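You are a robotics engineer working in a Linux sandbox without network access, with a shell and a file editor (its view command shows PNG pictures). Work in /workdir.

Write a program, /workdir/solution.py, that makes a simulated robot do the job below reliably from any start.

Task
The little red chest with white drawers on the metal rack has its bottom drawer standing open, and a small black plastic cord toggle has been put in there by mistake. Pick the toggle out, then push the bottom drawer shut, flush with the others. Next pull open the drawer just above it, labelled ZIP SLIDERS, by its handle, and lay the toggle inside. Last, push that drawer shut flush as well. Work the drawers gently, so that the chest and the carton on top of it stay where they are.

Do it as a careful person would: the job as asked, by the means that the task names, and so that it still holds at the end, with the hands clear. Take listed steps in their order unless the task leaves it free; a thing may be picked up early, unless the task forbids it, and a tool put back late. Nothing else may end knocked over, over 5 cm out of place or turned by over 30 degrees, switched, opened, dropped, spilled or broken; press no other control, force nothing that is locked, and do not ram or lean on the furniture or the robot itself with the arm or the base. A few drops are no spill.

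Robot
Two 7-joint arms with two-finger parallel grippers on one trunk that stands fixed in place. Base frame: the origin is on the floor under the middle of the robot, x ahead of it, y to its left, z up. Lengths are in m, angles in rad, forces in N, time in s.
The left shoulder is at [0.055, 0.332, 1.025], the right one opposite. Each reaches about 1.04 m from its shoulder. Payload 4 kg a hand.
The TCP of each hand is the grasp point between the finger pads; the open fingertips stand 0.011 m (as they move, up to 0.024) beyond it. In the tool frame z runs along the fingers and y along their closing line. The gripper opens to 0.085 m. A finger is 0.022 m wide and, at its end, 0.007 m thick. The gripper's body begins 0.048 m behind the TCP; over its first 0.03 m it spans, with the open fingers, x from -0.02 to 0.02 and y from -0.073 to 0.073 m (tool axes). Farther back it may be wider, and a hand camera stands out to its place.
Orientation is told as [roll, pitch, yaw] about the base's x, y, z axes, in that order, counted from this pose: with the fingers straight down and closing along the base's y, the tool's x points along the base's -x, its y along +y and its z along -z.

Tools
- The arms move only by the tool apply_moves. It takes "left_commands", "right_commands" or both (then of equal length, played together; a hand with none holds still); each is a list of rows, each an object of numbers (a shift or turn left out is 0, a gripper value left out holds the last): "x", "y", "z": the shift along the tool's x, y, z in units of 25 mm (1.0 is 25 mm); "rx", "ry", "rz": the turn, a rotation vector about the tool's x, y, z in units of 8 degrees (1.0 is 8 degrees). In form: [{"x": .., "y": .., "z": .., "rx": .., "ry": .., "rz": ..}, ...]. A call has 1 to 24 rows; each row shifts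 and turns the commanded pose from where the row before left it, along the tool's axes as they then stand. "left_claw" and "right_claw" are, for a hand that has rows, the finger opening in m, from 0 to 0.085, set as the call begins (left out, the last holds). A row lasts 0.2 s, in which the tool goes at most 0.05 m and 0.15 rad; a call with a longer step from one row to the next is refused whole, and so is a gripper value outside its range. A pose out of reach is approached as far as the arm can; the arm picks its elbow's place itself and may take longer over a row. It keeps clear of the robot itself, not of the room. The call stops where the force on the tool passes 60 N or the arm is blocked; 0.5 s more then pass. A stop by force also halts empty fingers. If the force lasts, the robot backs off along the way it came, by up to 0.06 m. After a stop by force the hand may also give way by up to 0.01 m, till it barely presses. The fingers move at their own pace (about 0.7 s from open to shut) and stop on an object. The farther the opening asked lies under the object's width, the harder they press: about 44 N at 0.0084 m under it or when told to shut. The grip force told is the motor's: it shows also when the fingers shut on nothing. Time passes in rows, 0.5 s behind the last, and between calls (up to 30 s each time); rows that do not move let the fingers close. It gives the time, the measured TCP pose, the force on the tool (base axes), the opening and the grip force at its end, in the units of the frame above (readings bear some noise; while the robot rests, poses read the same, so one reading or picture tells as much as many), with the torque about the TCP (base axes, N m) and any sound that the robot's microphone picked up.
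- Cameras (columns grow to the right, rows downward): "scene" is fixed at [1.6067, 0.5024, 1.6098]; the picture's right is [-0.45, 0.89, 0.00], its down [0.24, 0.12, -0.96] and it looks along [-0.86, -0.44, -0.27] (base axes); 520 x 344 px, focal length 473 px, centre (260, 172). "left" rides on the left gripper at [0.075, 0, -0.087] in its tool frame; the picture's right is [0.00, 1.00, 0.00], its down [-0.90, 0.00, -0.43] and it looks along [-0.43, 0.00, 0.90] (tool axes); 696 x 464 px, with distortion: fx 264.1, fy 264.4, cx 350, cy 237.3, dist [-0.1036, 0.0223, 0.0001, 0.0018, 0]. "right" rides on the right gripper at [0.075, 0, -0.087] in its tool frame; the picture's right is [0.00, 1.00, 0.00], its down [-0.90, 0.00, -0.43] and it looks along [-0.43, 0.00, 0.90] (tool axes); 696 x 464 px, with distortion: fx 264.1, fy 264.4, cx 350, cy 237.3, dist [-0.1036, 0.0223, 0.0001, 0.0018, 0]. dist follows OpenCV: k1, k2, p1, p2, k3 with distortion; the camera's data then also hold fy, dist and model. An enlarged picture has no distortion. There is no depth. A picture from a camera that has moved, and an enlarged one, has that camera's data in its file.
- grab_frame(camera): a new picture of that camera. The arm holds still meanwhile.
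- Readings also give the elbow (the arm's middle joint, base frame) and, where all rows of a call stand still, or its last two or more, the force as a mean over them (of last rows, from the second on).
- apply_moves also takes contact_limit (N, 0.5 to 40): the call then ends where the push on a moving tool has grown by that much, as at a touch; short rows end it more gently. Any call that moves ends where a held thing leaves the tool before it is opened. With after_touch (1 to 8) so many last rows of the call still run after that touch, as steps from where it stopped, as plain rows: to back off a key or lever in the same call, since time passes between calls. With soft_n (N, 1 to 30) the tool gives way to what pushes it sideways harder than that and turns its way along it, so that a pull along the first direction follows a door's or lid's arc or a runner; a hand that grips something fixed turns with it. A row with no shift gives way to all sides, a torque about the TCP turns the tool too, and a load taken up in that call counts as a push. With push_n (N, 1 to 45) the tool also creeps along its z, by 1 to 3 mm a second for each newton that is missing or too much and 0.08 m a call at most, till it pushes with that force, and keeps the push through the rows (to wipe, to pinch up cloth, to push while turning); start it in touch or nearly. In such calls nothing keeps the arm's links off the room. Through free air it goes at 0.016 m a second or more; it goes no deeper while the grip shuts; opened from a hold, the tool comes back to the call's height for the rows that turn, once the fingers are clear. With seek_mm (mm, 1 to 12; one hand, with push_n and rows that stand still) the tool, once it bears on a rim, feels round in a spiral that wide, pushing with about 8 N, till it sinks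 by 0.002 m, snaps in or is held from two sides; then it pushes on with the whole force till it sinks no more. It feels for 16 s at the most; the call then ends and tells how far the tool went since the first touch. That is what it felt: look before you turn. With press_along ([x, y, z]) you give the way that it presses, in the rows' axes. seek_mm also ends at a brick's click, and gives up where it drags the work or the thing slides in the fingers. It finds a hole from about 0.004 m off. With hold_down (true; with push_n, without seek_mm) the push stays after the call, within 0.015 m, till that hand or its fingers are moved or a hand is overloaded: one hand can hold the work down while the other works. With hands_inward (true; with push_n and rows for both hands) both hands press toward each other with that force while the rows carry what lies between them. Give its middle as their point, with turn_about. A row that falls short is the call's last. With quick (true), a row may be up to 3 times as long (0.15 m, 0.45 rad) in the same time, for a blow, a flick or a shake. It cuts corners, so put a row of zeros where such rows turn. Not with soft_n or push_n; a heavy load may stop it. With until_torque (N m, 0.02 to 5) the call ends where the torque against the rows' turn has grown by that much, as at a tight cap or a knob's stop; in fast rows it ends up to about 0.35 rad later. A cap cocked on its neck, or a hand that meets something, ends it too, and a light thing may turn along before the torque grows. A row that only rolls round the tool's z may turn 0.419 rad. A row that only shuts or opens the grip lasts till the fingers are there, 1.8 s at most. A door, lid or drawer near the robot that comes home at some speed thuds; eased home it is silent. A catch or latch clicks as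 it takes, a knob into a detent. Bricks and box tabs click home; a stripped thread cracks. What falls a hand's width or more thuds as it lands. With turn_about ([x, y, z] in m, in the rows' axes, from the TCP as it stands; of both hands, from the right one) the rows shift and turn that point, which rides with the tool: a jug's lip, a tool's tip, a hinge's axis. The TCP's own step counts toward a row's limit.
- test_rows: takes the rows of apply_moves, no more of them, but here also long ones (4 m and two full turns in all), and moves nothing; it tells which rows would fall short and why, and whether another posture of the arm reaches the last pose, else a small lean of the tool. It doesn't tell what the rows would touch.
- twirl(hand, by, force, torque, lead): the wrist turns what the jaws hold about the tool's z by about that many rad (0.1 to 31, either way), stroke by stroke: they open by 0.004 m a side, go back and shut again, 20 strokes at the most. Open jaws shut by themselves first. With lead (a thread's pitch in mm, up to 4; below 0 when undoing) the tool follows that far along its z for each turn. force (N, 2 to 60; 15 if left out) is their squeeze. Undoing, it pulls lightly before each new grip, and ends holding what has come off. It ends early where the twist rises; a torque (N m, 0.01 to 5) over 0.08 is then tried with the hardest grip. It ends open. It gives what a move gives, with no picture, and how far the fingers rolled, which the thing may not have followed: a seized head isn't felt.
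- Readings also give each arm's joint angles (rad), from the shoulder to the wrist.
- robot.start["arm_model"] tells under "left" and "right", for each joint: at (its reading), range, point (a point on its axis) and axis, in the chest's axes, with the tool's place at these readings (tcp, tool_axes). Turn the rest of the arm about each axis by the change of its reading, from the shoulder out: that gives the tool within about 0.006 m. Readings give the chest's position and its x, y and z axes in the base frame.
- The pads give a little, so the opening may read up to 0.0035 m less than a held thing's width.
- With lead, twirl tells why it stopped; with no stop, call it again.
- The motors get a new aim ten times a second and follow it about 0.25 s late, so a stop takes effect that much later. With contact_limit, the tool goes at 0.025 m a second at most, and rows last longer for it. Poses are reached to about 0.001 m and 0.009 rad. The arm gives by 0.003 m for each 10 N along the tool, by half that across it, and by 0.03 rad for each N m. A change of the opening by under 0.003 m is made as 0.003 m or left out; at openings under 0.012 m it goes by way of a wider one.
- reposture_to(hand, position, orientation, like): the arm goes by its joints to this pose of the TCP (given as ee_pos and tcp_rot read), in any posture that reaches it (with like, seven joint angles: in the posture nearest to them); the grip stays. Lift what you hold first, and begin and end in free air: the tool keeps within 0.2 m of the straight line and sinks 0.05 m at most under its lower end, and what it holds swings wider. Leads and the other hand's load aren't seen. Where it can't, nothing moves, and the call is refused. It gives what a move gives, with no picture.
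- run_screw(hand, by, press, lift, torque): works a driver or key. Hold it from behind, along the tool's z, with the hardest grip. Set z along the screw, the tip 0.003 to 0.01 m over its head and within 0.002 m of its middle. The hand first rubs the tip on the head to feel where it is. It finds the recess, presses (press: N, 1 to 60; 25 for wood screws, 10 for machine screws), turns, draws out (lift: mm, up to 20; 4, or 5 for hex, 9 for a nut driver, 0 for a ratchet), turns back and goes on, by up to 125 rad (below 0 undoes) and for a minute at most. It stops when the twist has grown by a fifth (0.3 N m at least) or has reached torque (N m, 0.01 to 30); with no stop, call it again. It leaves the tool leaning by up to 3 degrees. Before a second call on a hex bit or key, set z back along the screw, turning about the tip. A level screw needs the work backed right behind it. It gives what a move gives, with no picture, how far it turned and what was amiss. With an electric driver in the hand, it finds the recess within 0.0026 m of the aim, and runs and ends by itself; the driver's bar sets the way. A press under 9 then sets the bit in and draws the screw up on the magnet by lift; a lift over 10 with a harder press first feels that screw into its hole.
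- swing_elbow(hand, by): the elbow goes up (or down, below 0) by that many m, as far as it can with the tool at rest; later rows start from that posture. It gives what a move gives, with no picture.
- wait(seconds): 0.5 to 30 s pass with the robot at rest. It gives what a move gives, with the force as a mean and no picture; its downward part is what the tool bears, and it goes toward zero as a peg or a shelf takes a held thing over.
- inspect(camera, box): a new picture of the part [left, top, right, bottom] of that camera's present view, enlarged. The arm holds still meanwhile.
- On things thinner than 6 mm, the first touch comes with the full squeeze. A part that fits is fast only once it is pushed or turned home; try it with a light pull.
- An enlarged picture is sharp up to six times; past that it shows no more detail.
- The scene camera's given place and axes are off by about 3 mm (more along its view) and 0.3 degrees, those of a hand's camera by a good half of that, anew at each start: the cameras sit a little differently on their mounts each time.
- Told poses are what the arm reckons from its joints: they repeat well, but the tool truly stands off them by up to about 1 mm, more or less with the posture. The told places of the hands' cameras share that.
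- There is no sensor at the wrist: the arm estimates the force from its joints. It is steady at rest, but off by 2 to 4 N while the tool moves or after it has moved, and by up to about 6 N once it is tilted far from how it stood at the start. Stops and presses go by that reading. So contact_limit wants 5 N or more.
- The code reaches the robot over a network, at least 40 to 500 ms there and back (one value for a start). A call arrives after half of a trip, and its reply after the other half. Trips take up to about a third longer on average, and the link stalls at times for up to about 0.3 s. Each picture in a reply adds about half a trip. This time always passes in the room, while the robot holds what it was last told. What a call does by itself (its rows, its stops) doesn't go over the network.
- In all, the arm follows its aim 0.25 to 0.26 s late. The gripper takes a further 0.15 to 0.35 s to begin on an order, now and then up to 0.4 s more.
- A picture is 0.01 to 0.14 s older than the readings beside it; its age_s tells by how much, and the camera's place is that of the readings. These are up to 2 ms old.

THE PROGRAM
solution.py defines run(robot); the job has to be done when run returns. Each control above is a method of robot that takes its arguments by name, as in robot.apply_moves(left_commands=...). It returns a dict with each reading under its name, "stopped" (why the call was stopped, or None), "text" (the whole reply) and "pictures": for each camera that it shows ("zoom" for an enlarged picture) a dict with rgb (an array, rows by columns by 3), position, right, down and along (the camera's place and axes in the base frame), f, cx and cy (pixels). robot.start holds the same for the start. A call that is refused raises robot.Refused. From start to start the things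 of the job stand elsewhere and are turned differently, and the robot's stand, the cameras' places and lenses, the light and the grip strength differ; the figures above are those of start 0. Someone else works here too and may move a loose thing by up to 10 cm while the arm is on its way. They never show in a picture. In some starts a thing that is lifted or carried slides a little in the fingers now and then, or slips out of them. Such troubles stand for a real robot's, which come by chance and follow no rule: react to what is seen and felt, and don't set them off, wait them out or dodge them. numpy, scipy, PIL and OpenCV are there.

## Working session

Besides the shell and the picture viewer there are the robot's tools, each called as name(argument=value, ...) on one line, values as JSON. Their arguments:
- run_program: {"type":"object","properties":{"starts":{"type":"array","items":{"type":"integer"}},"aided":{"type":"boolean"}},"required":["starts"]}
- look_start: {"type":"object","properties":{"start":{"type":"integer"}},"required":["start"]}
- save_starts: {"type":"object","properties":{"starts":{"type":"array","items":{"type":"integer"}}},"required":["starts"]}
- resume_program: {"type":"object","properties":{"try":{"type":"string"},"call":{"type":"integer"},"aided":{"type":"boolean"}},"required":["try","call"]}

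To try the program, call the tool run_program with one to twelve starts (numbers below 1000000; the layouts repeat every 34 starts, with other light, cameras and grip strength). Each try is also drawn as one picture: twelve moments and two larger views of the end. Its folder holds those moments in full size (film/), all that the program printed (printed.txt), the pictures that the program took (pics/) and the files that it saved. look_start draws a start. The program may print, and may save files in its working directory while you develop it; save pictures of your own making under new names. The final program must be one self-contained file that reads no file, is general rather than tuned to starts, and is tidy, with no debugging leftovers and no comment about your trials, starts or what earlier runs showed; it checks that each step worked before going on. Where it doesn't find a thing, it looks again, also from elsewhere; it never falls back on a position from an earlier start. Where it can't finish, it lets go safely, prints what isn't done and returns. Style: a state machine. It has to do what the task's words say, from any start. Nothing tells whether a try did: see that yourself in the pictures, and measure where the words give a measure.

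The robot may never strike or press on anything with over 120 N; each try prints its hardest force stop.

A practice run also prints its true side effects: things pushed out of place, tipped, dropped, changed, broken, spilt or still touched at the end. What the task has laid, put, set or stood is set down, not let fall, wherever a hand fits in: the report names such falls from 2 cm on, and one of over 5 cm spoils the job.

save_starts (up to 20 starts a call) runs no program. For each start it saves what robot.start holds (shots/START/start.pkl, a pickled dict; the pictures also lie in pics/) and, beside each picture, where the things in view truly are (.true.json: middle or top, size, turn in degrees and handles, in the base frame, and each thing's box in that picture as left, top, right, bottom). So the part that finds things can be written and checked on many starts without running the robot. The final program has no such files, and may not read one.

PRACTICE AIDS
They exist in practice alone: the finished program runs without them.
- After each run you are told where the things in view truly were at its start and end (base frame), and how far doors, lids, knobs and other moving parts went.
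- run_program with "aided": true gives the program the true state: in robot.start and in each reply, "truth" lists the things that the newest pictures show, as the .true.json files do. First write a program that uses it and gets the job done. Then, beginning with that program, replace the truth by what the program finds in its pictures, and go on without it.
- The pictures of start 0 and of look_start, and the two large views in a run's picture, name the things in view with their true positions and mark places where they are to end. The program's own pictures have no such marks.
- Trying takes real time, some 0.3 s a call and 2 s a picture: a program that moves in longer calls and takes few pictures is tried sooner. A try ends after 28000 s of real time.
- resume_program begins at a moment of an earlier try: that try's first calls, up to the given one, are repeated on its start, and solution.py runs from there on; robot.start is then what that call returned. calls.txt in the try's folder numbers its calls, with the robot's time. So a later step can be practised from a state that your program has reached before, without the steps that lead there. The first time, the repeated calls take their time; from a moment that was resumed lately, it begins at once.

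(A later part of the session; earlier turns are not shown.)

run_program(starts=[32,21,28,1,8,31], aided=true)

```text
start 32: the program ran to its end; ended at 335 s after 180 calls; force stops 0; side effects: none; picture: runs/020_start32/film.png
truly, at the start (base frame, m): cord toggle middle [0.555, -0.434, 1.099], turned -52.0 degrees; zip teeth drawer middle [0.593, -0.404, 1.102], slid to 0.12 (shut 0.0, open 0.128); zip sliders drawer middle [0.593, -0.524, 1.16], slid to 0.0 (shut 0.0, open 0.128); pattern block middle [0.31, -0.595, 1.19], turned -180.0 degrees; cut bundle middle [0.13, -0.505, 1.125], turned -95.0 degrees; cut bundle middle [0.13, -0.505, 1.095], turned -90.0 degrees; zip pullers drawer middle [0.593, -0.524, 1.276], slid to 0.0 (shut 0.0, open 0.128); zip ends drawer middle [0.593, -0.524, 1.218], slid to 0.0 (shut 0.0, open 0.128); sealed carton middle [0.583, -0.53, 1.37], turned -180.0 degrees; little chest middle [0.593, -0.53, 1.2], turned -180.0 degrees; bag of cords middle [0.51, -0.558, 1.61], turned -180.0 degrees
truly, at the end (base frame, m): cord toggle middle [0.592, -0.501, 1.157], turned 145.0 degrees; zip teeth drawer middle [0.593, -0.522, 1.102], slid to 0.0006 (shut 0.0, open 0.128); zip sliders drawer middle [0.593, -0.522, 1.16], slid to 0.0005 (shut 0.0, open 0.128); zip ends drawer middle [0.593, -0.522, 1.218], slid to 0.0 (shut 0.0, open 0.128); zip pullers drawer middle [0.593, -0.522, 1.276], slid to 0.0 (shut 0.0, open 0.128); little chest middle [0.593, -0.529, 1.2], turned -180.0 degrees; sealed carton middle [0.584, -0.529, 1.37], turned -180.0 degrees; pattern block middle [0.31, -0.595, 1.19], turned -180.0 degrees
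truly, parts that move: zip teeth drawer slides from 0 (shut) to 128 (open) mm: 120 at the start, 0.6 to 120.1 on the way, 0.6 at the end; zip sliders drawer slides from 0 (shut) to 128 (open) mm: 0 at the start, 0 to 116.7 on the way, 0.5 at the end; zip pullers drawer slides from 0 (shut) to 128 (open) mm: 0 at the start, 0 to 0 on the way, 0 at the end; zip ends drawer slides from 0 (shut) to 128 (open) mm: 0 at the start, 0 to 0 on the way, 0 at the end
Done: the toggle lies in the ZIP SLIDERS drawer, and both drawers are shut.
cfrDcfrTLfSOfrTfrTLfS cpu 21 chest share 0.80 err [0.2, 0.0, -0.8] yaw -0.18; stop#124 e held thing left the tool; the commanded pose is now the measured one [0.4, -1.5, -1.2]; #124 heard: thud

start 21: the program ran to its end; ended at 379 s after 208 calls; force stops 0; side effects: none; picture: runs/020_start21/film.png
truly, at the start (base frame, m): cord toggle middle [0.493, -0.501, 1.099], turned -66.0 degrees; zip teeth drawer middle [0.5, -0.467, 1.102], slid to 0.12 (shut 0.0, open 0.128); zip sliders drawer middle [0.5, -0.587, 1.16], slid to 0.0 (shut 0.0, open 0.128); pattern block middle [0.26, -0.595, 1.19], turned -180.0 degrees; cut bundle middle [0.08, -0.505, 1.125], turned -95.0 degrees; cut bundle middle [0.08, -0.505, 1.095], turned -90.0 degrees; zip pullers drawer middle [0.5, -0.587, 1.276], slid to 0.0 (shut 0.0, open 0.128); zip ends drawer middle [0.5, -0.587, 1.218], slid to 0.0 (shut 0.0, open 0.128); sealed carton middle [0.49, -0.593, 1.37], turned -180.0 degrees; little chest middle [0.5, -0.593, 1.2], turned -180.0 degrees
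truly, at the end (base frame, m): cord toggle middle [0.5, -0.567, 1.157], turned -80.0 degrees; zip teeth drawer middle [0.5, -0.586, 1.102], slid to 0.0009 (shut 0.0, open 0.128); zip sliders drawer middle [0.5, -0.586, 1.16], slid to 0.0006 (shut 0.0, open 0.128); zip ends drawer middle [0.5, -0.587, 1.218], slid to 0.0 (shut 0.0, open 0.128); zip pullers drawer middle [0.5, -0.587, 1.276], slid to 0.0 (shut 0.0, open 0.128); little chest middle [0.5, -0.593, 1.2], turned -180.0 degrees; sealed carton middle [0.49, -0.593, 1.37], turned -180.0 degrees; pattern block middle [0.26, -0.595, 1.19], turned -180.0 degrees; cut bundle middle [0.08, -0.505, 1.125], turned -95.0 degrees; cut bundle middle [0.08, -0.505, 1.095], turned -90.0 degrees; label basket middle [0.5, -0.635, 0.92], turned -180.0 degrees
truly, parts that move: zip teeth drawer slides from 0 (shut) to 128 (open) mm: 120 at the start, 0.9 to 120.1 on the way, 0.9 at the end; zip sliders drawer slides from 0 (shut) to 128 (open) mm: 0 at the start, 0 to 117.9 on the way, 0.6 at the end; zip pullers drawer slides from 0 (shut) to 128 (open) mm: 0 at the start, 0 to 0 on the way, 0 at the end; zip ends drawer slides from 0 (shut) to 128 (open) mm: 0 at the start, 0 to 0 on the way, 0 at the end
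Done: the toggle lies in the ZIP SLIDERS drawer, and both drawers are shut.
cfrDcfrTfrDcfrTLfSOfrTLfS cpu 25

start 28: the program ran to its end; ended at 192 s after 102 calls; force stops 0; side effects: none; picture: runs/020_start28/film.png
truly, at the start (base frame, m): zip teeth drawer middle [0.6, -0.527, 1.102], slid to 0.12 (shut 0.0, open 0.128); zip sliders drawer middle [0.6, -0.647, 1.16], slid to 0.0 (shut 0.0, open 0.128); cut bundle middle [0.18, -0.555, 1.125], turned -95.0 degrees; cut bundle middle [0.18, -0.555, 1.095], turned -90.0 degrees; pattern block middle [0.36, -0.645, 1.19], turned -180.0 degrees
truly, at the end (base frame, m): zip teeth drawer middle [0.601, -0.677, 1.102], slid to 0.0 (shut 0.0, open 0.128); zip sliders drawer middle [0.601, -0.677, 1.16], slid to 0.0 (shut 0.0, open 0.128); red chest top [0.601, -0.68, 1.151], turned -171.0 degrees; zip ends drawer middle [0.601, -0.677, 1.218], slid to 0.0 (shut 0.0, open 0.128); zip pullers drawer middle [0.601, -0.677, 1.276], slid to 0.0002 (shut 0.0, open 0.128); little chest middle [0.602, -0.684, 1.2], turned -171.0 degrees; pattern block middle [0.36, -0.645, 1.19], turned -180.0 degrees; sealed carton middle [0.594, -0.682, 1.37], turned -172.0 degrees; cut bundle middle [0.18, -0.555, 1.125], turned -95.0 degrees; cut bundle middle [0.18, -0.555, 1.095], turned -90.0 degrees; label basket middle [0.6, -0.685, 0.92], turned -180.0 degrees; bag of cords middle [0.561, -0.608, 1.61], turned -180.0 degrees
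truly, parts that move: zip teeth drawer slides from 0 (shut) to 128 (open) mm: 120 at the start, -0 to 120.1 on the way, 0 at the end; zip sliders drawer slides from 0 (shut) to 128 (open) mm: 0 at the start, 0 to 0 on the way, 0 at the end; zip ends drawer slides from 0 (shut) to 128 (open) mm: 0 at the start, 0 to 0 on the way, 0 at the end; zip pullers drawer slides from 0 (shut) to 128 (open) mm: 0 at the start, 0 to 0.2 on the way, 0.2 at the end
Stopped: the arm finds no way to the handle. Not done: open the ZIP SLIDERS drawer; lay the toggle in it; shut the ZIP SLIDERS drawer.
cfrDcfrTLfSOO cpu 10 chest share 0.78 at [598.1, -652.6, 1080.4] yaw -0.67

start 1: the program ran to its end; ended at 462 s after 217 calls; force stops 0; side effects: none; picture: runs/020_start1/film.png
truly, at the start (base frame, m): cord toggle middle [0.617, -0.443, 1.099], turned -45.0 degrees; zip teeth drawer middle [0.598, -0.404, 1.102], slid to 0.12 (shut 0.0, open 0.128); zip sliders drawer middle [0.598, -0.524, 1.16], slid to 0.0 (shut 0.0, open 0.128); cut bundle middle [0.13, -0.505, 1.125], turned -95.0 degrees; pattern block middle [0.31, -0.595, 1.19], turned -180.0 degrees; cut bundle middle [0.13, -0.505, 1.095], turned -90.0 degrees; zip pullers drawer middle [0.598, -0.524, 1.276], slid to 0.0 (shut 0.0, open 0.128); zip ends drawer middle [0.598, -0.524, 1.218], slid to 0.0 (shut 0.0, open 0.128); sealed carton middle [0.588, -0.53, 1.37], turned -180.0 degrees; little chest middle [0.598, -0.53, 1.2], turned -180.0 degrees; bag of cords middle [0.51, -0.558, 1.61], turned -180.0 degrees
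truly, at the end (base frame, m): cord toggle middle [0.598, -0.503, 1.157], turned -63.0 degrees; zip teeth drawer middle [0.598, -0.523, 1.102], slid to 0.0 (shut 0.0, open 0.128); zip sliders drawer middle [0.598, -0.523, 1.16], slid to 0.0004 (shut 0.0, open 0.128); zip ends drawer middle [0.598, -0.523, 1.218], slid to 0.0 (shut 0.0, open 0.128); zip pullers drawer middle [0.598, -0.523, 1.276], slid to 0.0 (shut 0.0, open 0.128); little chest middle [0.598, -0.529, 1.2], turned -180.0 degrees; sealed carton middle [0.589, -0.53, 1.37], turned -180.0 degrees; pattern block middle [0.31, -0.595, 1.19], turned -180.0 degrees
truly, parts that move: zip teeth drawer slides from 0 (shut) to 128 (open) mm: 120 at the start, -0 to 120.2 on the way, 0 at the end; zip sliders drawer slides from 0 (shut) to 128 (open) mm: 0 at the start, 0 to 117.4 on the way, 0.4 at the end; zip pullers drawer slides from 0 (shut) to 128 (open) mm: 0 at the start, 0 to 0 on the way, 0 at the end; zip ends drawer slides from 0 (shut) to 128 (open) mm: 0 at the start, 0 to 0 on the way, 0 at the end
Done: the toggle lies in the ZIP SLIDERS drawer, and both drawers are shut.
cfrDcfrTfrDcfrDcfrTLfSOfrTLfS cpu 31 #149 heard: thud; #213 heard: thud

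start 8: the program ran to its end; ended at 237 s after 127 calls; force stops 0; side effects: none; picture: runs/020_start8/film.png
truly, at the start (base frame, m): cord toggle middle [0.65, -0.433, 1.099], turned -95.0 degrees; zip teeth drawer middle [0.709, -0.404, 1.102], slid to 0.12 (shut 0.0, open 0.128); zip sliders drawer middle [0.709, -0.524, 1.16], slid to 0.0 (shut 0.0, open 0.128); cut bundle middle [0.23, -0.505, 1.125], turned -95.0 degrees; cut bundle middle [0.23, -0.505, 1.095], turned -90.0 degrees; pattern block middle [0.41, -0.595, 1.19], turned -180.0 degrees
truly, at the end (base frame, m): cord toggle middle [0.58, 0.307, 0.763], turned 51.0 degrees; zip sliders drawer middle [0.709, -0.406, 1.16], slid to 0.1173 (shut 0.0, open 0.128); red chest top [0.709, -0.408, 1.151], turned -180.0 degrees
truly, parts that move: zip teeth drawer slides from 0 (shut) to 128 (open) mm: 120 at the start, 1.4 to 120.1 on the way, 1.4 at the end; zip sliders drawer slides from 0 (shut) to 128 (open) mm: 0 at the start, 0 to 117.3 on the way, 117.3 at the end; zip pullers drawer slides from 0 (shut) to 128 (open) mm: 0 at the start, 0 to 0 on the way, 0 at the end; zip ends drawer slides from 0 (shut) to 128 (open) mm: 0 at the start, 0 to 0 on the way, 0 at the end
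Stopped: the arm finds no way to the drawer. Not done: lay the toggle in it; shut the ZIP SLIDERS drawer.
cfrDcfrTLfSOfrTL cpu 15

start 31: the program ran to its end; ended at 354 s after 182 calls; force stops 0; side effects: none; picture: runs/020_start31/film.png
truly, at the start (base frame, m): cord toggle middle [0.528, -0.501, 1.099], turned 16.0 degrees; zip teeth drawer middle [0.6, -0.466, 1.102], slid to 0.12 (shut 0.0, open 0.128); zip sliders drawer middle [0.6, -0.586, 1.16], slid to 0.0 (shut 0.0, open 0.128); cut bundle middle [0.18, -0.505, 1.125], turned -95.0 degrees; cut bundle middle [0.18, -0.505, 1.095], turned -90.0 degrees; pattern block middle [0.36, -0.595, 1.19], turned -180.0 degrees; zip pullers drawer middle [0.6, -0.586, 1.276], slid to 0.0 (shut 0.0, open 0.128); zip ends drawer middle [0.6, -0.586, 1.218], slid to 0.0 (shut 0.0, open 0.128); sealed carton middle [0.59, -0.592, 1.37], turned -180.0 degrees; little chest middle [0.6, -0.592, 1.2], turned -180.0 degrees
truly, at the end (base frame, m): cord toggle middle [0.599, -0.567, 1.157], turned 16.0 degrees; zip teeth drawer middle [0.6, -0.585, 1.102], slid to 0.0 (shut 0.0, open 0.128); zip sliders drawer middle [0.6, -0.585, 1.16], slid to 0.0001 (shut 0.0, open 0.128); zip ends drawer middle [0.6, -0.585, 1.218], slid to 0.0 (shut 0.0, open 0.128); zip pullers drawer middle [0.6, -0.585, 1.276], slid to 0.0 (shut 0.0, open 0.128); little chest middle [0.6, -0.591, 1.2], turned 180.0 degrees; sealed carton middle [0.59, -0.591, 1.37], turned 180.0 degrees; pattern block middle [0.36, -0.595, 1.19], turned -180.0 degrees; cut bundle middle [0.18, -0.505, 1.125], turned -95.0 degrees; cut bundle middle [0.18, -0.505, 1.095], turned -90.0 degrees; label basket middle [0.6, -0.635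, 0.92], turned -180.0 degrees; bag of cords middle [0.56, -0.558, 1.61], turned -180.0 degrees
truly, parts that move: zip teeth drawer slides from 0 (shut) to 128 (open) mm: 120 at the start, -0 to 120.1 on the way, 0 at the end; zip sliders drawer slides from 0 (shut) to 128 (open) mm: 0 at the start, 0 to 116.4 on the way, 0.1 at the end; zip pullers drawer slides from 0 (shut) to 128 (open) mm: 0 at the start, 0 to 0 on the way, 0 at the end; zip ends drawer slides from 0 (shut) to 128 (open) mm: 0 at the start, 0 to 0 on the way, 0 at the end
Done: the toggle lies in the ZIP SLIDERS drawer, and both drawers are shut.
cfrDcfrTLfSOfrTfrTLfS cpu 23 chest share 0.76 err [-0.4, -0.7, -1.1] yaw -0.17; chest share 0.78 err [-0.9, -1.3, -1.1] yaw -0.17; chest share 0.78 err [-0.4, -0.7, -1.2] yaw -0.13; chest share 0.73 err [-0.5, -0.9, -1.3] yaw -0.13
```

```bash
cd /workdir; ls runs | tail -20; wc -l src/* dev/*.py; cat src/70_job*
```

```text
013_start121
013_start127
013_start129
013_start130
013_start132
014_start4
015_start4
016_start21
016_start23
016_start32
016_start5
017_start0
018_start0
019_start0
020_start1
020_start21
020_start28
020_start31
020_start32
020_start8
  130 src/10_head.py
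   62 src/20_pic.py
   50 src/25_edges.py
   72 src/30_chest.py
   80 src/35_measure.py
   53 src/40_toggle.py
   30 src/45_table.py
  277 src/50_arm.py
  118 src/55_motion.py
   52 src/57_eye.py
  177 src/60_plans.py
  330 src/70_job.py
   34 dev/base.py
   31 dev/collect1.py
   16 dev/data1.py
   80 dev/debug.py
   13 dev/draw.py
    8 dev/env.py
   39 dev/ex1.py
   29 dev/ex2.py
   28 dev/ex3.py
   23 dev/ex4.py
   15 dev/ex5.py
   15 dev/exlib.py
   29 dev/kin.py
    9 dev/layouts.py
    9 dev/mont.py
   17 dev/ortho.py
   16 dev/runpic.py
   14 dev/t_scene.py
   13 dev/truth.py
    9 dev/view.py
 1878 total


# ---------------------------------------------------------------- the job

NAMES = {BOTTOM: "bottom drawer", SLIDERS: "ZIP SLIDERS drawer"}
DRAWER, TABLE = "drawer", "table"
PULLED = TRAVEL - 0.01
FLUSH = 0.0008


class Job:
    """The state machine.  Each state does one step, checks it and gives the next state."""

    def __init__(self, robot):
        self.hand, self.idle = Arm(robot, "right"), Arm(robot, "left")
        self.eye, self.idle_eye = Eye(self.hand), Eye(self.idle)
        self.start_pictures = [Picture(robot.start["pictures"][side]) for side in ("left", "right")]
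        self.chest = None
        self.table = None                   # a level frame on the table's top, at the toggle's spot
        self.level, self.out = BOTTOM, TRAVEL       # the drawer in work, and how far it is out
        self.site = DRAWER                  # where the toggle was last
        self.toggle = None                  # its frame when it was last seen
        self.plan = self.path = None        # the grasp or drag in work, and its way down
        self.tried = []                     # the poses of earlier plans
        self.grasp = None                   # how the toggle is held
        self.to_do = ["take the toggle out", "shut the bottom drawer", "open the ZIP SLIDERS drawer",
                      "lay the toggle in it", "shut the ZIP SLIDERS drawer"]

    # -- what the states share

    @property
    def room(self):
        if self.chest is None:
            return UNSEEN_SIDE
        table = Room((self.table, [((-0.6, 0.6), (-0.6, 0.3), (-1.0, -0.03))]))
        return chest_room(self.chest, self.hand.model.shoulder, self.level, self.out) + table

    @property
    def ground(self):
        """A level frame on the present site, in the middle of the part that is within reach."""
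        if self.site == TABLE:
            return self.table
        return self.chest.carry(Pose.level(0.0, FRONT + self.out / 2, self.level * PITCH + FLOOR_Z, 0.0))

    @property
    def holding(self):
        return self.grasp is not None and self.hand.opening > EMPTY

    def done(self, step):
        self.to_do = [other for other in self.to_do if other != step]

    def views(self, frame, spots, targets):
        """Pictures of the targets from one spot after another, as far as the arm gets there."""
        for spot in spots:
            if self.hand.enter_any(viewing_poses(frame, spot, targets, self.hand, self.room), self.room):
                yield self.eye.look()

    def measure_drawer(self, doubt):
        """Look where the chest now stands and how far the drawer in work is out."""
        face, height = FRONT + self.out, self.level * PITCH + LABEL_Z
        targets = [(-0.06, face, height - 0.02), (0.06, face, height - 0.02),
                   (-0.09, FRONT, 0.17), (0.09, FRONT, 0.17)]
        spots = [(u, face + v, height + z) for u, v, z in (
            (-0.07, 0.2, 0.14), (-0.14, 0.2, 0.13), (0.03, 0.2, 0.14), (-0.1, 0.27, 0.17), (0.1, 0.22, 0.14))]
        levels = range(self.level + 1, 4)
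        for picture in self.views(self.chest, spots, targets):
            chest, _ = fit_chest(picture, self.chest, levels, 0.012, 0.2)
            if chest.apart(self.chest)[1] < 0.045:      # the front tells the yaw no better than this
                chest = Pose(chest.to_base((0, FRONT, 0)) - FRONT * self.chest.axes[:, 1], self.chest.axes)
            chest, share = fit_chest(picture, chest, levels, 0.002, 0.0001)
            if share < 0.65:
                continue
            self.chest = chest
            label = self.eye.zoom(picture, chest.to_base((0, face, height)), 0.035 + doubt)
            out = drawer_out(label, chest, self.level, self.out, doubt)
            if out is None:
                out = drawer_out(picture, chest, self.level, TRAVEL / 2, TRAVEL / 2 + 0.003)
            if out is not None:
                self.out = out
                return
        raise GiveUp(f"cannot see how far the {NAMES[self.level]} is out")

    def spot_toggle(self):
        """Look for the toggle at the present site, from several sides; True if it is found."""
        if self.site == TABLE:
            us = vs = (-0.2, 0.2)
            targets = grid([-0.1, 0.1], [-0.1, 0.1], [0.0])
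            spots = [(0.0, 0.08, 0.3), (0.0, 0.16, 0.32), (0.12, 0.14, 0.36), (-0.1, 0.2, 0.4)]
        else:
            face = self.out / 2
            us, vs = (-0.088, 0.089), (face - DRAWER_DEPTH, face - 0.007)
            targets = grid([-0.085, 0.085], [-face, face - 0.01], [0.0])
            spots = [(-0.02, face, 0.2), (-0.05, face + 0.03, 0.22), (0.03, face + 0.07, 0.15),
                     (-0.06, face + 0.07, 0.15), (0.05, face - 0.03, 0.2), (-0.06, face - 0.03, 0.2)]
        for picture in self.views(self.ground, spots, targets):
            if self.site == DRAWER:
                self.chest = fit_rim(picture, self.chest, self.level, self.out)
            places = [place for place in dark_spots(picture, self.ground, us, vs)
                      if not self.room.hides(place + 0.004 * UP, picture.camera.position)]
            for place in places[:4]:
                self.toggle = fit_toggle(self.eye.zoom(picture, place, 0.045), place)
                if self.toggle is not None:
                    return True
        return False

    def ways_down(self, pose, opening):
        return ways_down(pose, opening, self.room, self.hand.model, 0.11 if self.site == TABLE else 0.05)

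    def rise(self, path):
        """Leave the ground for free air, backward along a way down."""
        far, near, _ = path
        self.hand.glide(near, step=0.005)
        self.hand.glide(far, step=0.012)

    def touch_table(self, pose):
        """Sink past a pose until the hand touches the table; gives how much higher that was."""
        self.hand.glide(pose.shifted(0.025 * UP), step=0.012)
        if self.hand.glide(pose.shifted(-0.03 * UP), step=0.002, contact_limit=8):
            raise GiveUp("the table was not felt where it showed")
        return self.hand.pose.position[2] - pose.position[2]

    def plans(self):
        """Firm grasps of the toggle first, then drags to where there is more room, then other grasps."""
        grasps = toggle_grasps(self.toggle, self.room, self.hand.model)
        yield from [grasp for grasp in grasps if grasp.firm][:20]
        if self.site == DRAWER:
            yield from toggle_drags(self.toggle, self.ground.position, self.room, self.hand.model)[:30]
        yield from [grasp for grasp in grasps if not grasp.firm][:20]

    def set_down(self):
        """Carry the toggle to the present site and let go of it there, unless it slips on the way."""
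        opening = self.grasp.opening
        poses = resting_poses(self.ground.position, self.grasp, self.toggle, self.room, self.hand.model)
        path = self.hand.enter_any((path for pose in poses for path in self.ways_down(pose, opening)[:2]), self.room)
        if path is None:
            raise GiveUp(f"the arm finds no way to the {self.site}")
        if self.holding:
            _, near, pose = path
            if self.site == TABLE:
                self.table = self.table.shifted(self.touch_table(pose) * UP)
            elif self.hand.glide(near, step=0.005, contact_limit=10):
                self.hand.glide(pose.shifted(0.0015 * UP), step=0.002, contact_limit=7)
            self.hand.set_fingers(opening)
            self.rise([step.shifted(max(self.hand.pose.position[2] - pose.position[2], 0.0) * UP)
                       if self.site == TABLE else step for step in path])
        self.grasp = None

    # -- the states

    def find_table(self):
        pictures, shoulder = self.start_pictures, self.hand.model.shoulder
        spot = free_table_spot(pictures, shoulder)
        for angle in (0.3, -0.6, -0.3):
            if spot is None:
                self.idle.swing(angle)
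                pictures.append(self.idle_eye.look())
                spot = free_table_spot(pictures, shoulder)
        if spot is None:
            raise GiveUp("no free place for the toggle was found")
        away = spot - shoulder
        self.table = Pose.level(*spot, np.arctan2(away[1], away[0]) + np.pi / 2)
        return self.make_room

    def make_room(self):
        model = self.idle.model
        aside = Pose(model.shoulder + (0.1, 0.31, 0.2), turn("z", 1.25) @ HAND_DOWN)
        posture = model.posture_for([aside], WORK_SPACE, self.idle.joints)
        self.idle.travel(posture, self.hand.model.as_room(self.hand.joints))
        self.hand.model.body += model.as_room(self.idle.joints)
        self.hand.swing(0.55)
        return self.find_chest

    def find_chest(self):
        shoulder = self.hand.model.shoulder
        for x, y, bearing in ((0.39, 0.2, -85), (0.45, 0.22, -55), (0.42, 0.17, -120), (0.3, 0.2, -20)):
            frame = Pose.level(shoulder[0] + x, shoulder[1] + y, SHELF_HEIGHT, np.radians(bearing + 90))
            for picture in self.views(frame, [(0.0, 0.0, 0.26)], grid([-0.3, 0.3], [-0.4], [0.02, 0.28])):
                places = places_within_reach(picture, shoulder)
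                if len(places):
                    guess, _ = search_chest(picture, places, 0.02)
                    front = self.eye.zoom(picture, guess.to_base((0, FRONT, HEIGHT / 2)), 0.17)
                    chest, share = fit_chest(front, guess, range(1, 4), 0.015, 0.3)
                    if share > 0.6:
                        self.chest = chest
                        return self.look_at_chest
        raise GiveUp("the red chest was not found")

    def look_at_chest(self):
        self.measure_drawer(0.015)
        return self.find_toggle

    def find_toggle(self):
        self.hand.set_fingers(OPEN)
        for self.site in (self.site, TABLE if self.site == DRAWER else DRAWER):
            if self.spot_toggle():
                break
        else:
            raise GiveUp("the toggle is neither in the open drawer nor on the table")
        if (self.level, self.site) == (BOTTOM, TABLE):
            self.done("take the toggle out")
            return self.shut_drawer
        if (self.level, self.site) == (SLIDERS, DRAWER):
            self.done("lay the toggle in it")
            return self.shut_drawer
        return self.reach_for_toggle

    def reach_for_toggle(self):
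        for plan in self.plans():
            if any(np.all(np.less(plan.pose.apart(pose), (0.006, 0.25))) for pose in self.tried):
                continue
            paths = self.ways_down(plan.pose, plan.opening)[:3]
            if paths and abs(self.hand.opening - plan.opening) > 0.0015:
                self.hand.set_fingers(plan.opening)
            self.plan, self.path = plan, self.hand.enter_any(paths, self.room)
            if self.path:
                self.tried.append(plan.pose)
                if self.hand.glide(self.path[1], step=0.005, contact_limit=10):
                    return self.drag_toggle if isinstance(plan, Drag) else self.take_toggle
                self.hand.glide(self.path[0], step=0.012)
                return self.look_at_chest
        raise GiveUp("the fingers cannot get at the toggle")

    def drag_toggle(self):
        """Draw the toggle from a place too tight for the open fingers toward the drawer's middle."""
        start, end = self.plan.pose, self.plan.pose.shifted(self.plan.stroke)
        if self.hand.glide(start.shifted(0.0015 * UP), step=0.003, contact_limit=7):
            self.hand.press_down(0.0065)
            self.hand.drive(self.plan.stroke, step=0.002)
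            self.hand.glide(self.hand.pose.shifted(0.003 * UP), step=0.001)
            self.path = next((path for path in self.ways_down(end, 0.0)
                              if self.hand.model.can_follow(self.hand.joints, path[::-1], self.room)), self.path)
        self.rise(self.path)
        return self.look_at_chest

    def take_toggle(self):
        pose = self.plan.pose
        if self.site == TABLE:
            lift = (self.touch_table(pose) + 0.002) * UP
            pose, self.toggle = pose.shifted(lift), self.toggle.shifted(lift)
            self.path = [step.shifted(lift) for step in self.path]
        if self.hand.glide(pose, step=0.003, contact_limit=7):
            self.hand.set_fingers(0.0)
            self.grasp = self.plan._replace(pose=self.hand.pose)
        self.rise(self.path)
        if self.holding:
            return self.lay_toggle
        self.grasp = None
        return self.find_toggle

    def lay_toggle(self):
        """Lay the toggle on the table, or in the ZIP SLIDERS drawer once that is open."""
        self.site = TABLE if self.level == BOTTOM else DRAWER
        self.set_down()
        return self.find_toggle

    def shut_drawer(self):
        self.hand.set_fingers(0.0)
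        self.measure_drawer(0.012)
        outward = self.chest.axes[:, 1]
        when_shut = chest_room(self.chest, self.hand.model.shoulder, self.level)
        path = self.hand.enter_any(pushing_paths(self.chest, self.level, self.out, when_shut, self.hand.model),
                                   self.room)
        if path is None:
            raise GiveUp(f"the arm finds no way to push the {NAMES[self.level]}")
        touch = path[1].shifted(self.out * outward)     # where the fingertips meet the drawer
        for _ in range(6):
            gap = self.out
            if gap < FLUSH:
                break
            stroke = gap - 0.005 if gap > 0.009 else gap + 0.0007
            if not self.hand.enter([touch.shifted(0.025 * outward), touch.shifted(-stroke * outward)], self.room):
                raise GiveUp(f"the arm finds no way to push the {NAMES[self.level]}")
            self.hand.glide(touch.shifted(0.003 * outward), step=0.005)
            self.hand.drive(((touch.position - self.hand.pose.position) @ outward - stroke) * outward,
                            step=0.005 if stroke > 0.01 else 0.001)
            moved = (self.hand.pose.position - touch.position) @ outward
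            touch, self.out = touch.shifted(moved * outward), max(gap + moved, 0.0)
            self.hand.glide(touch.shifted(0.04 * outward), step=0.015)
            self.measure_drawer(0.008)
            if 0.6 * gap < self.out < 0.002:
                break
        if self.out > 0.002:
            raise GiveUp(f"the {NAMES[self.level]} stays {1000 * self.out:.0f} mm open")
        self.done(f"shut the {NAMES[self.level]}")
        if self.level == SLIDERS:
            return None
        self.level, self.out = SLIDERS, 0.0
        return self.open_drawer

    def open_drawer(self):
        self.hand.set_fingers(TAB_OPENING)
        paths = pulling_paths(self.chest, self.level, self.out, PULLED, self.room, self.hand.model)
        path = self.hand.enter_any(paths, self.room)
        if path is None:
            raise GiveUp("the arm finds no way to the handle")
        before, grip, pulled, _ = path
        if self.hand.glide(grip, step=0.005, contact_limit=10):
            self.hand.set_fingers(0.0)
            if 0.002 < self.hand.opening < TAB_THICKNESS + 0.003:
                self.hand.drive(pulled.position - grip.position, step=0.005)
                self.out += (self.hand.pose.position - grip.position) @ self.chest.axes[:, 1]
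            self.hand.set_fingers(TAB_OPENING)
        self.hand.glide(self.hand.pose.shifted(before.position - grip.position), step=0.012)
        self.measure_drawer(0.012)
        if self.out < PULLED - 0.012:
            return self.open_drawer
        self.done("open the ZIP SLIDERS drawer")
        return self.find_toggle

    def let_go(self):
        """After giving up: set the toggle down, if it is held, wherever the arm can."""
        for self.site in (TABLE, DRAWER):
            if self.holding:
                with contextlib.suppress(GiveUp, self.hand.robot.Refused):
                    self.set_down()


def run(robot):
    job = Job(robot)
    state, visits = job.find_table, Counter()
    try:
        while state is not None:
            visits[state.__name__] += 1
            if visits[state.__name__] > 20:
                raise GiveUp(f"no headway in the step {state.__name__}")
            state = state()
        print("Done: the toggle lies in the ZIP SLIDERS drawer, and both drawers are shut.")
    except (GiveUp, robot.Refused) as reason:
        job.let_go()
        print(f"Stopped: {reason}. Not done: {'; '.join(job.to_do)}.")
```

```bash
cd /workdir; cat runs/020_start28/log.txt | cut -c1-220 | head -150
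```

```text
find_table #0 t=0
make_room #0 t=0
find_chest #3 t=7
  search 3.28 at [596.5, -652.6, 1080.0] yaw -2.38
  chest share 0.78 at [598.1, -652.6, 1080.4] yaw -0.67
look_at_chest #12 t=25
  chest share 0.95 err [-0.3, 0.7, 0.3] yaw -0.67
  out 117.6 expected 128.0 true 0.12 
find_toggle #15 t=28
  rim err [-0.7, 2.4, 0.6] yaw -0.35
  toggle none #19 at [3.0, 50.8, 6.0] true [0.7, -58.2, 5.4]
  toggle #20 drawer [-0.1, -58.7] 26 err [-0.8, -0.6, 0.6] -1 tilt 0
reach_for_toggle #20 t=32
  plan tilt 52 az -14 xz 0.8 yz 0.0 open 0.000 gap 3.5 stroke [0.1, 45.0] eye [1.5, 0.1, -2.4]
drag_toggle #23 t=44
  pressed to [-0.1, -0.2, 0.2] F [ 2.3 -0.5  3.4] #27
  drive 45.0 F [ 0.3 -1.2  4.3]
    short#29 [0.7, 0.6, -2.4] 0.005 [ 0.44  0.88  1.    0.83  0.2   1.65 -1.49]
look_at_chest #31 t=59
  chest share 0.94 err [-0.6, 0.6, 0.1] yaw -0.35
  out 117.7 expected 117.6 true 0.1201 
find_toggle #34 t=60
  rim err [-0.6, 2.3, -0.2] yaw -0.30
  toggle #38 drawer [-0.6, -11.9] 27 err [-0.9, -0.8, -0.2] -0 tilt 0
reach_for_toggle #38 t=66
  plan tilt 36 az 27 xz -0.6 yz 0.0 open 0.036 gap 13.0 firm True eye [1.3, 0.1, -2.0]
take_toggle #46 t=86
  shut to 22.0
lay_toggle #50 t=93
    stop#55 ommanded pose now lies on the row's line, as far along as the tool got [0.5, 0.3, 1.0]
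  touch 6.1 table z 0.7500
find_toggle #58 t=114
  toggle #64 table [-1.1, 0.2] 126 err [-2.0, 0.9, -0.9] -0 tilt 0
shut_drawer #64 t=122
  chest share 0.94 err [-0.2, 0.5, 0.2] yaw -0.30
  out 118.5 expected 117.7 true 0.1201 
    short#75 [1.2, 3.0, 1.0] 0.008 [ 0.89  1.07  1.61  1.55  0.03  0.96 -1.25]
  drive 115.6 F [2.  5.  0.8]
    short#78 [-0.9, -2.1, 1.2] 0.008 [ 0.95  1.1   1.62  1.53  0.03  1.03 -1.29]
  chest share 0.86 err [-0.4, -0.9, 0.6] yaw -0.30
  out 5.5 expected 4.5 true 0.0064 
    short#84 [-0.5, 2.8, 0.1] 0.001 [ 0.88  1.07  1.6   1.56  0.04  0.95 -1.26]
  drive 8.7 F [0.6 5.8 2.7]
  chest share 0.83 err [-0.2, -0.9, 0.6] yaw -0.30
  out -0.9 expected 0.0 true 0.0 
open_drawer #89 t=158
  chest share 0.85 err [-0.5, -0.5, 0.3] yaw -0.58
  out -2.1 expected 0.0 true 0.0 
open_drawer #101 t=190
```

```bash
cd /workdir; cat runs/020_start28/printed.txt; sed -n 88,110p runs/020_start28/calls.txt | cut -c1-260; ls runs/020_start28 runs/020_start28/pics | head -80; cat dev/debug.py
```

```text
Stopped: the arm finds no way to the handle. Not done: open the ZIP SLIDERS drawer; lay the toggle in it; shut the ZIP SLIDERS drawer.
cfrDcfrTLfSOO cpu 10 chest share 0.78 at [598.1, -652.6, 1080.4] yaw -0.67
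88 158.3 s grab_frame
89 158.5 s inspect
90 160.3 s apply_moves
91 164.6 s reposture_to
92 175.8 s reposture_to
93 178.4 s apply_moves
94 180.2 s apply_moves
95 182.1 s apply_moves
96 183.6 s apply_moves
97 185.9 s reposture_to
98 188.2 s reposture_to
99 190.5 s reposture_to
100 190.7 s grab_frame
101 190.9 s inspect
102 192.3 s apply_moves
runs/020_start28:
calls.txt
film
film.png
log.txt
pics
printed.txt
solution.py

runs/020_start28/pics:
000_left.json
000_left.png
000_right.json
000_right.png
000_scene.json
000_scene.png
014_right.json
014_right.png
015_zoom.json
015_zoom.png
018_right.json
018_right.png
019_zoom.json
019_zoom.png
022_right.json
022_right.png
023_zoom.json
023_zoom.png
024_zoom.json
024_zoom.png
041_right.json
041_right.png
042_zoom.json
042_zoom.png
046_right.json
046_right.png
047_zoom.json
047_zoom.png
080_right.json
080_right.png
081_zoom.json
081_zoom.png
088_right.json
088_right.png
089_zoom.json
089_zoom.png
100_right.json
100_right.png
101_zoom.json
101_zoom.png
109_right.json
109_right.png
110_zoom.json
110_zoom.png
124_right.json
124_right.png
125_zoom.json
125_zoom.png


# ======== practice only
import time as _time, traceback as _tb, pickle as _pk
_run=run
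def run(robot):
    np.set_printoptions(precision=4,suppress=True,linewidth=200)
    G=globals(); S={'T':{}, 'calls':0,'job':None}; LOG=open('log.txt','w'); NOTES=[]
    def say(*a): print(*a,file=LOG,flush=True)
    def note(*a): say(*a); NOTES.append(' '.join(map(str,a)).strip())
    def upd(r):
        for t in r.get('truth') or []: S['T'][t['name']]=t
    upd(robot.start)
    def tchest():
        d=S['T'].get('zip ends drawer')
        if d is None: return None
        ax=unit(d['axis']); c=np.array(d['centre'])-ax*(d['now']+0.006); c[2]=1.08
        return Pose(c,np.c_[[ax[1],-ax[0],0],ax,UP])
    mm=lambda v:np.round(1000*np.asarray(v,float),1).tolist()
    class R:
        Refused=robot.Refused; start=robot.start
        def __getattr__(s,n):
            def f(**k):
                try: r=getattr(robot,n)(**k)
                except robot.Refused as e:
                    S['calls']+=1; note('    REFUSED#%d'%S['calls'],n,e); say(k,S['job'].hand.joints); raise
                S['calls']+=1; upd(r)
                if r.get('stopped'): (say if k.get('contact_limit')==8 and 'force' in r['stopped'] else note)('    stop#%d'%S['calls'],str(r['stopped'])[-70:],r.get('right_ft_force'))
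                for l in r['text'].splitlines():
                    if 'heard' in l: note('    #%d'%S['calls'],l[:80])
                return r
            return f
    def wrap(o,name,after):
        f=G[name] if o is None else getattr(o,name)
        def g(*a,**k):
            r=f(*a,**k); after(r,*a,**k); return r
        g.__name__=name
        if o is None: G[name]=g
        else: setattr(o,name,g)
    seq=[]
    def state(name):
        f=getattr(Job,name)
        def g(self):
            S['job']=self; seq.append(STATES[name])
            say('%s #%d t=%.0f'%(name,S['calls'],self.hand.reading['t']))
            return f(self)
        g.__name__=name; setattr(Job,name,g)
    for n in STATES: state(n)
    def cerr(c):
        t=tchest()
        if t is None: return 'at %s yaw %.2f'%(mm(c.position),np.degrees(c.yaw))
        return 'err %s yaw %.2f'%(mm(t.to_local(c.to_base((0,FRONT,0)))-(0,FRONT,0)),np.degrees(t.inverse().carry(c).yaw))
    wrap(None,'search_chest',lambda r,*a:say('  search %.2f'%r[1],cerr(r[0])))
    wrap(None,'fit_chest',lambda r,p,g,l,d,y:d!=0.012 and (note if r[1]<0.8 else say)('  chest share %.2f'%r[1],cerr(r[0])))
    wrap(None,'fit_rim',lambda r,p,c,l,o:note('  no rim #%d'%S['calls']) if r is c else say('  rim',cerr(r)))
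    def dout(r,p,c,l,e,d):
        t=S['T'].get(['zip teeth drawer','zip sliders drawer'][l],{}).get('now')
        (note if r is None or d>0.02 else say)('  out',None if r is None else mm(r),'expected',mm(e),'true',t,'' if d<0.02 else 'wide')
    wrap(None,'drawer_out',dout)
    def tog(r,p,place):
        j=S['job']; t=S['T'].get('cord toggle')
        if r is None: say('  toggle none #%d at'%S['calls'],mm(j.ground.to_local(place)),'true',t and mm(j.ground.to_local(t['centre'])))
        else: say('  toggle #%d'%S['calls'],j.site,mm(j.ground.to_local(r.position)[:2]),'%.0f'%(np.degrees(r.yaw-j.ground.yaw)%180),*(('err',mm(j.ground.axes.T@(r.position-t['centre'])),'%.0f'%((np.degrees(r.yaw)-t['yaw'])%180-90),'tilt',t['tilt']) if t else ()))
    wrap(None,'fit_toggle',tog)
    def grasp(r,j):
        g=j.plan; z=j.ground.axes.T@g.pose.axes[:,2]
        say('  plan tilt %.0f az %.0f xz %.1f yz %.1f open %.3f gap %.1f'%(np.degrees(np.arccos(-z[2])),np.degrees(np.arctan2(z[0],-z[1])),*g.pose.axes[2,:2],g.opening,1000*j.room.hand_clearance(g.pose,g.opening)),*(('stroke',mm(g.stroke@j.ground.axes)[:2]) if hasattr(g,'stroke') else ('firm',g.firm)),'eye',mm(j.eye.shift))
    wrap(Job,'reach_for_toggle',grasp)
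    wrap(Arm,'drive',lambda r,a,sh,step:say('  drive',mm(np.linalg.norm(sh)),'F',a.read('ft_force').round(1)))
    wrap(Arm,'press_down',lambda r,a,m:say('  pressed to',mm(a.pose.position-S['job'].plan.pose.position),'F',a.read('ft_force').round(1),'#%d'%S['calls']))
    wrap(Job,'touch_table',lambda r,j,p:say('  touch',r and mm(r),'table z %.4f'%j.table.position[2]))
    wrap(Arm,'set_fingers',lambda r,a,o:o==0 and a.opening>0.001 and say('  shut to',mm(a.opening)))
    def gl(r,a,t,*x,**k):
        d,an=a.pose.apart(t)
        if r and (d>0.002 or an>0.03): (note if d>0.007 or an>0.05 else say)('    short#%d'%S['calls'],mm(a.pose.position-t.position),round(an,3),a.joints.round(2))
    wrap(Arm,'glide',gl)
    try: _run(R())
    finally:
        print(''.join(seq),'cpu %.0f'%_time.process_time(),'; '.join(NOTES)[:500]); LOG.close()
STATES={'find_table':'','make_room':'','find_chest':'','look_at_chest':'c','find_toggle':'f','reach_for_toggle':'r','take_toggle':'T','drag_toggle':'D','lay_toggle':'L','shut_drawer':'S','open_drawer':'O'}
```

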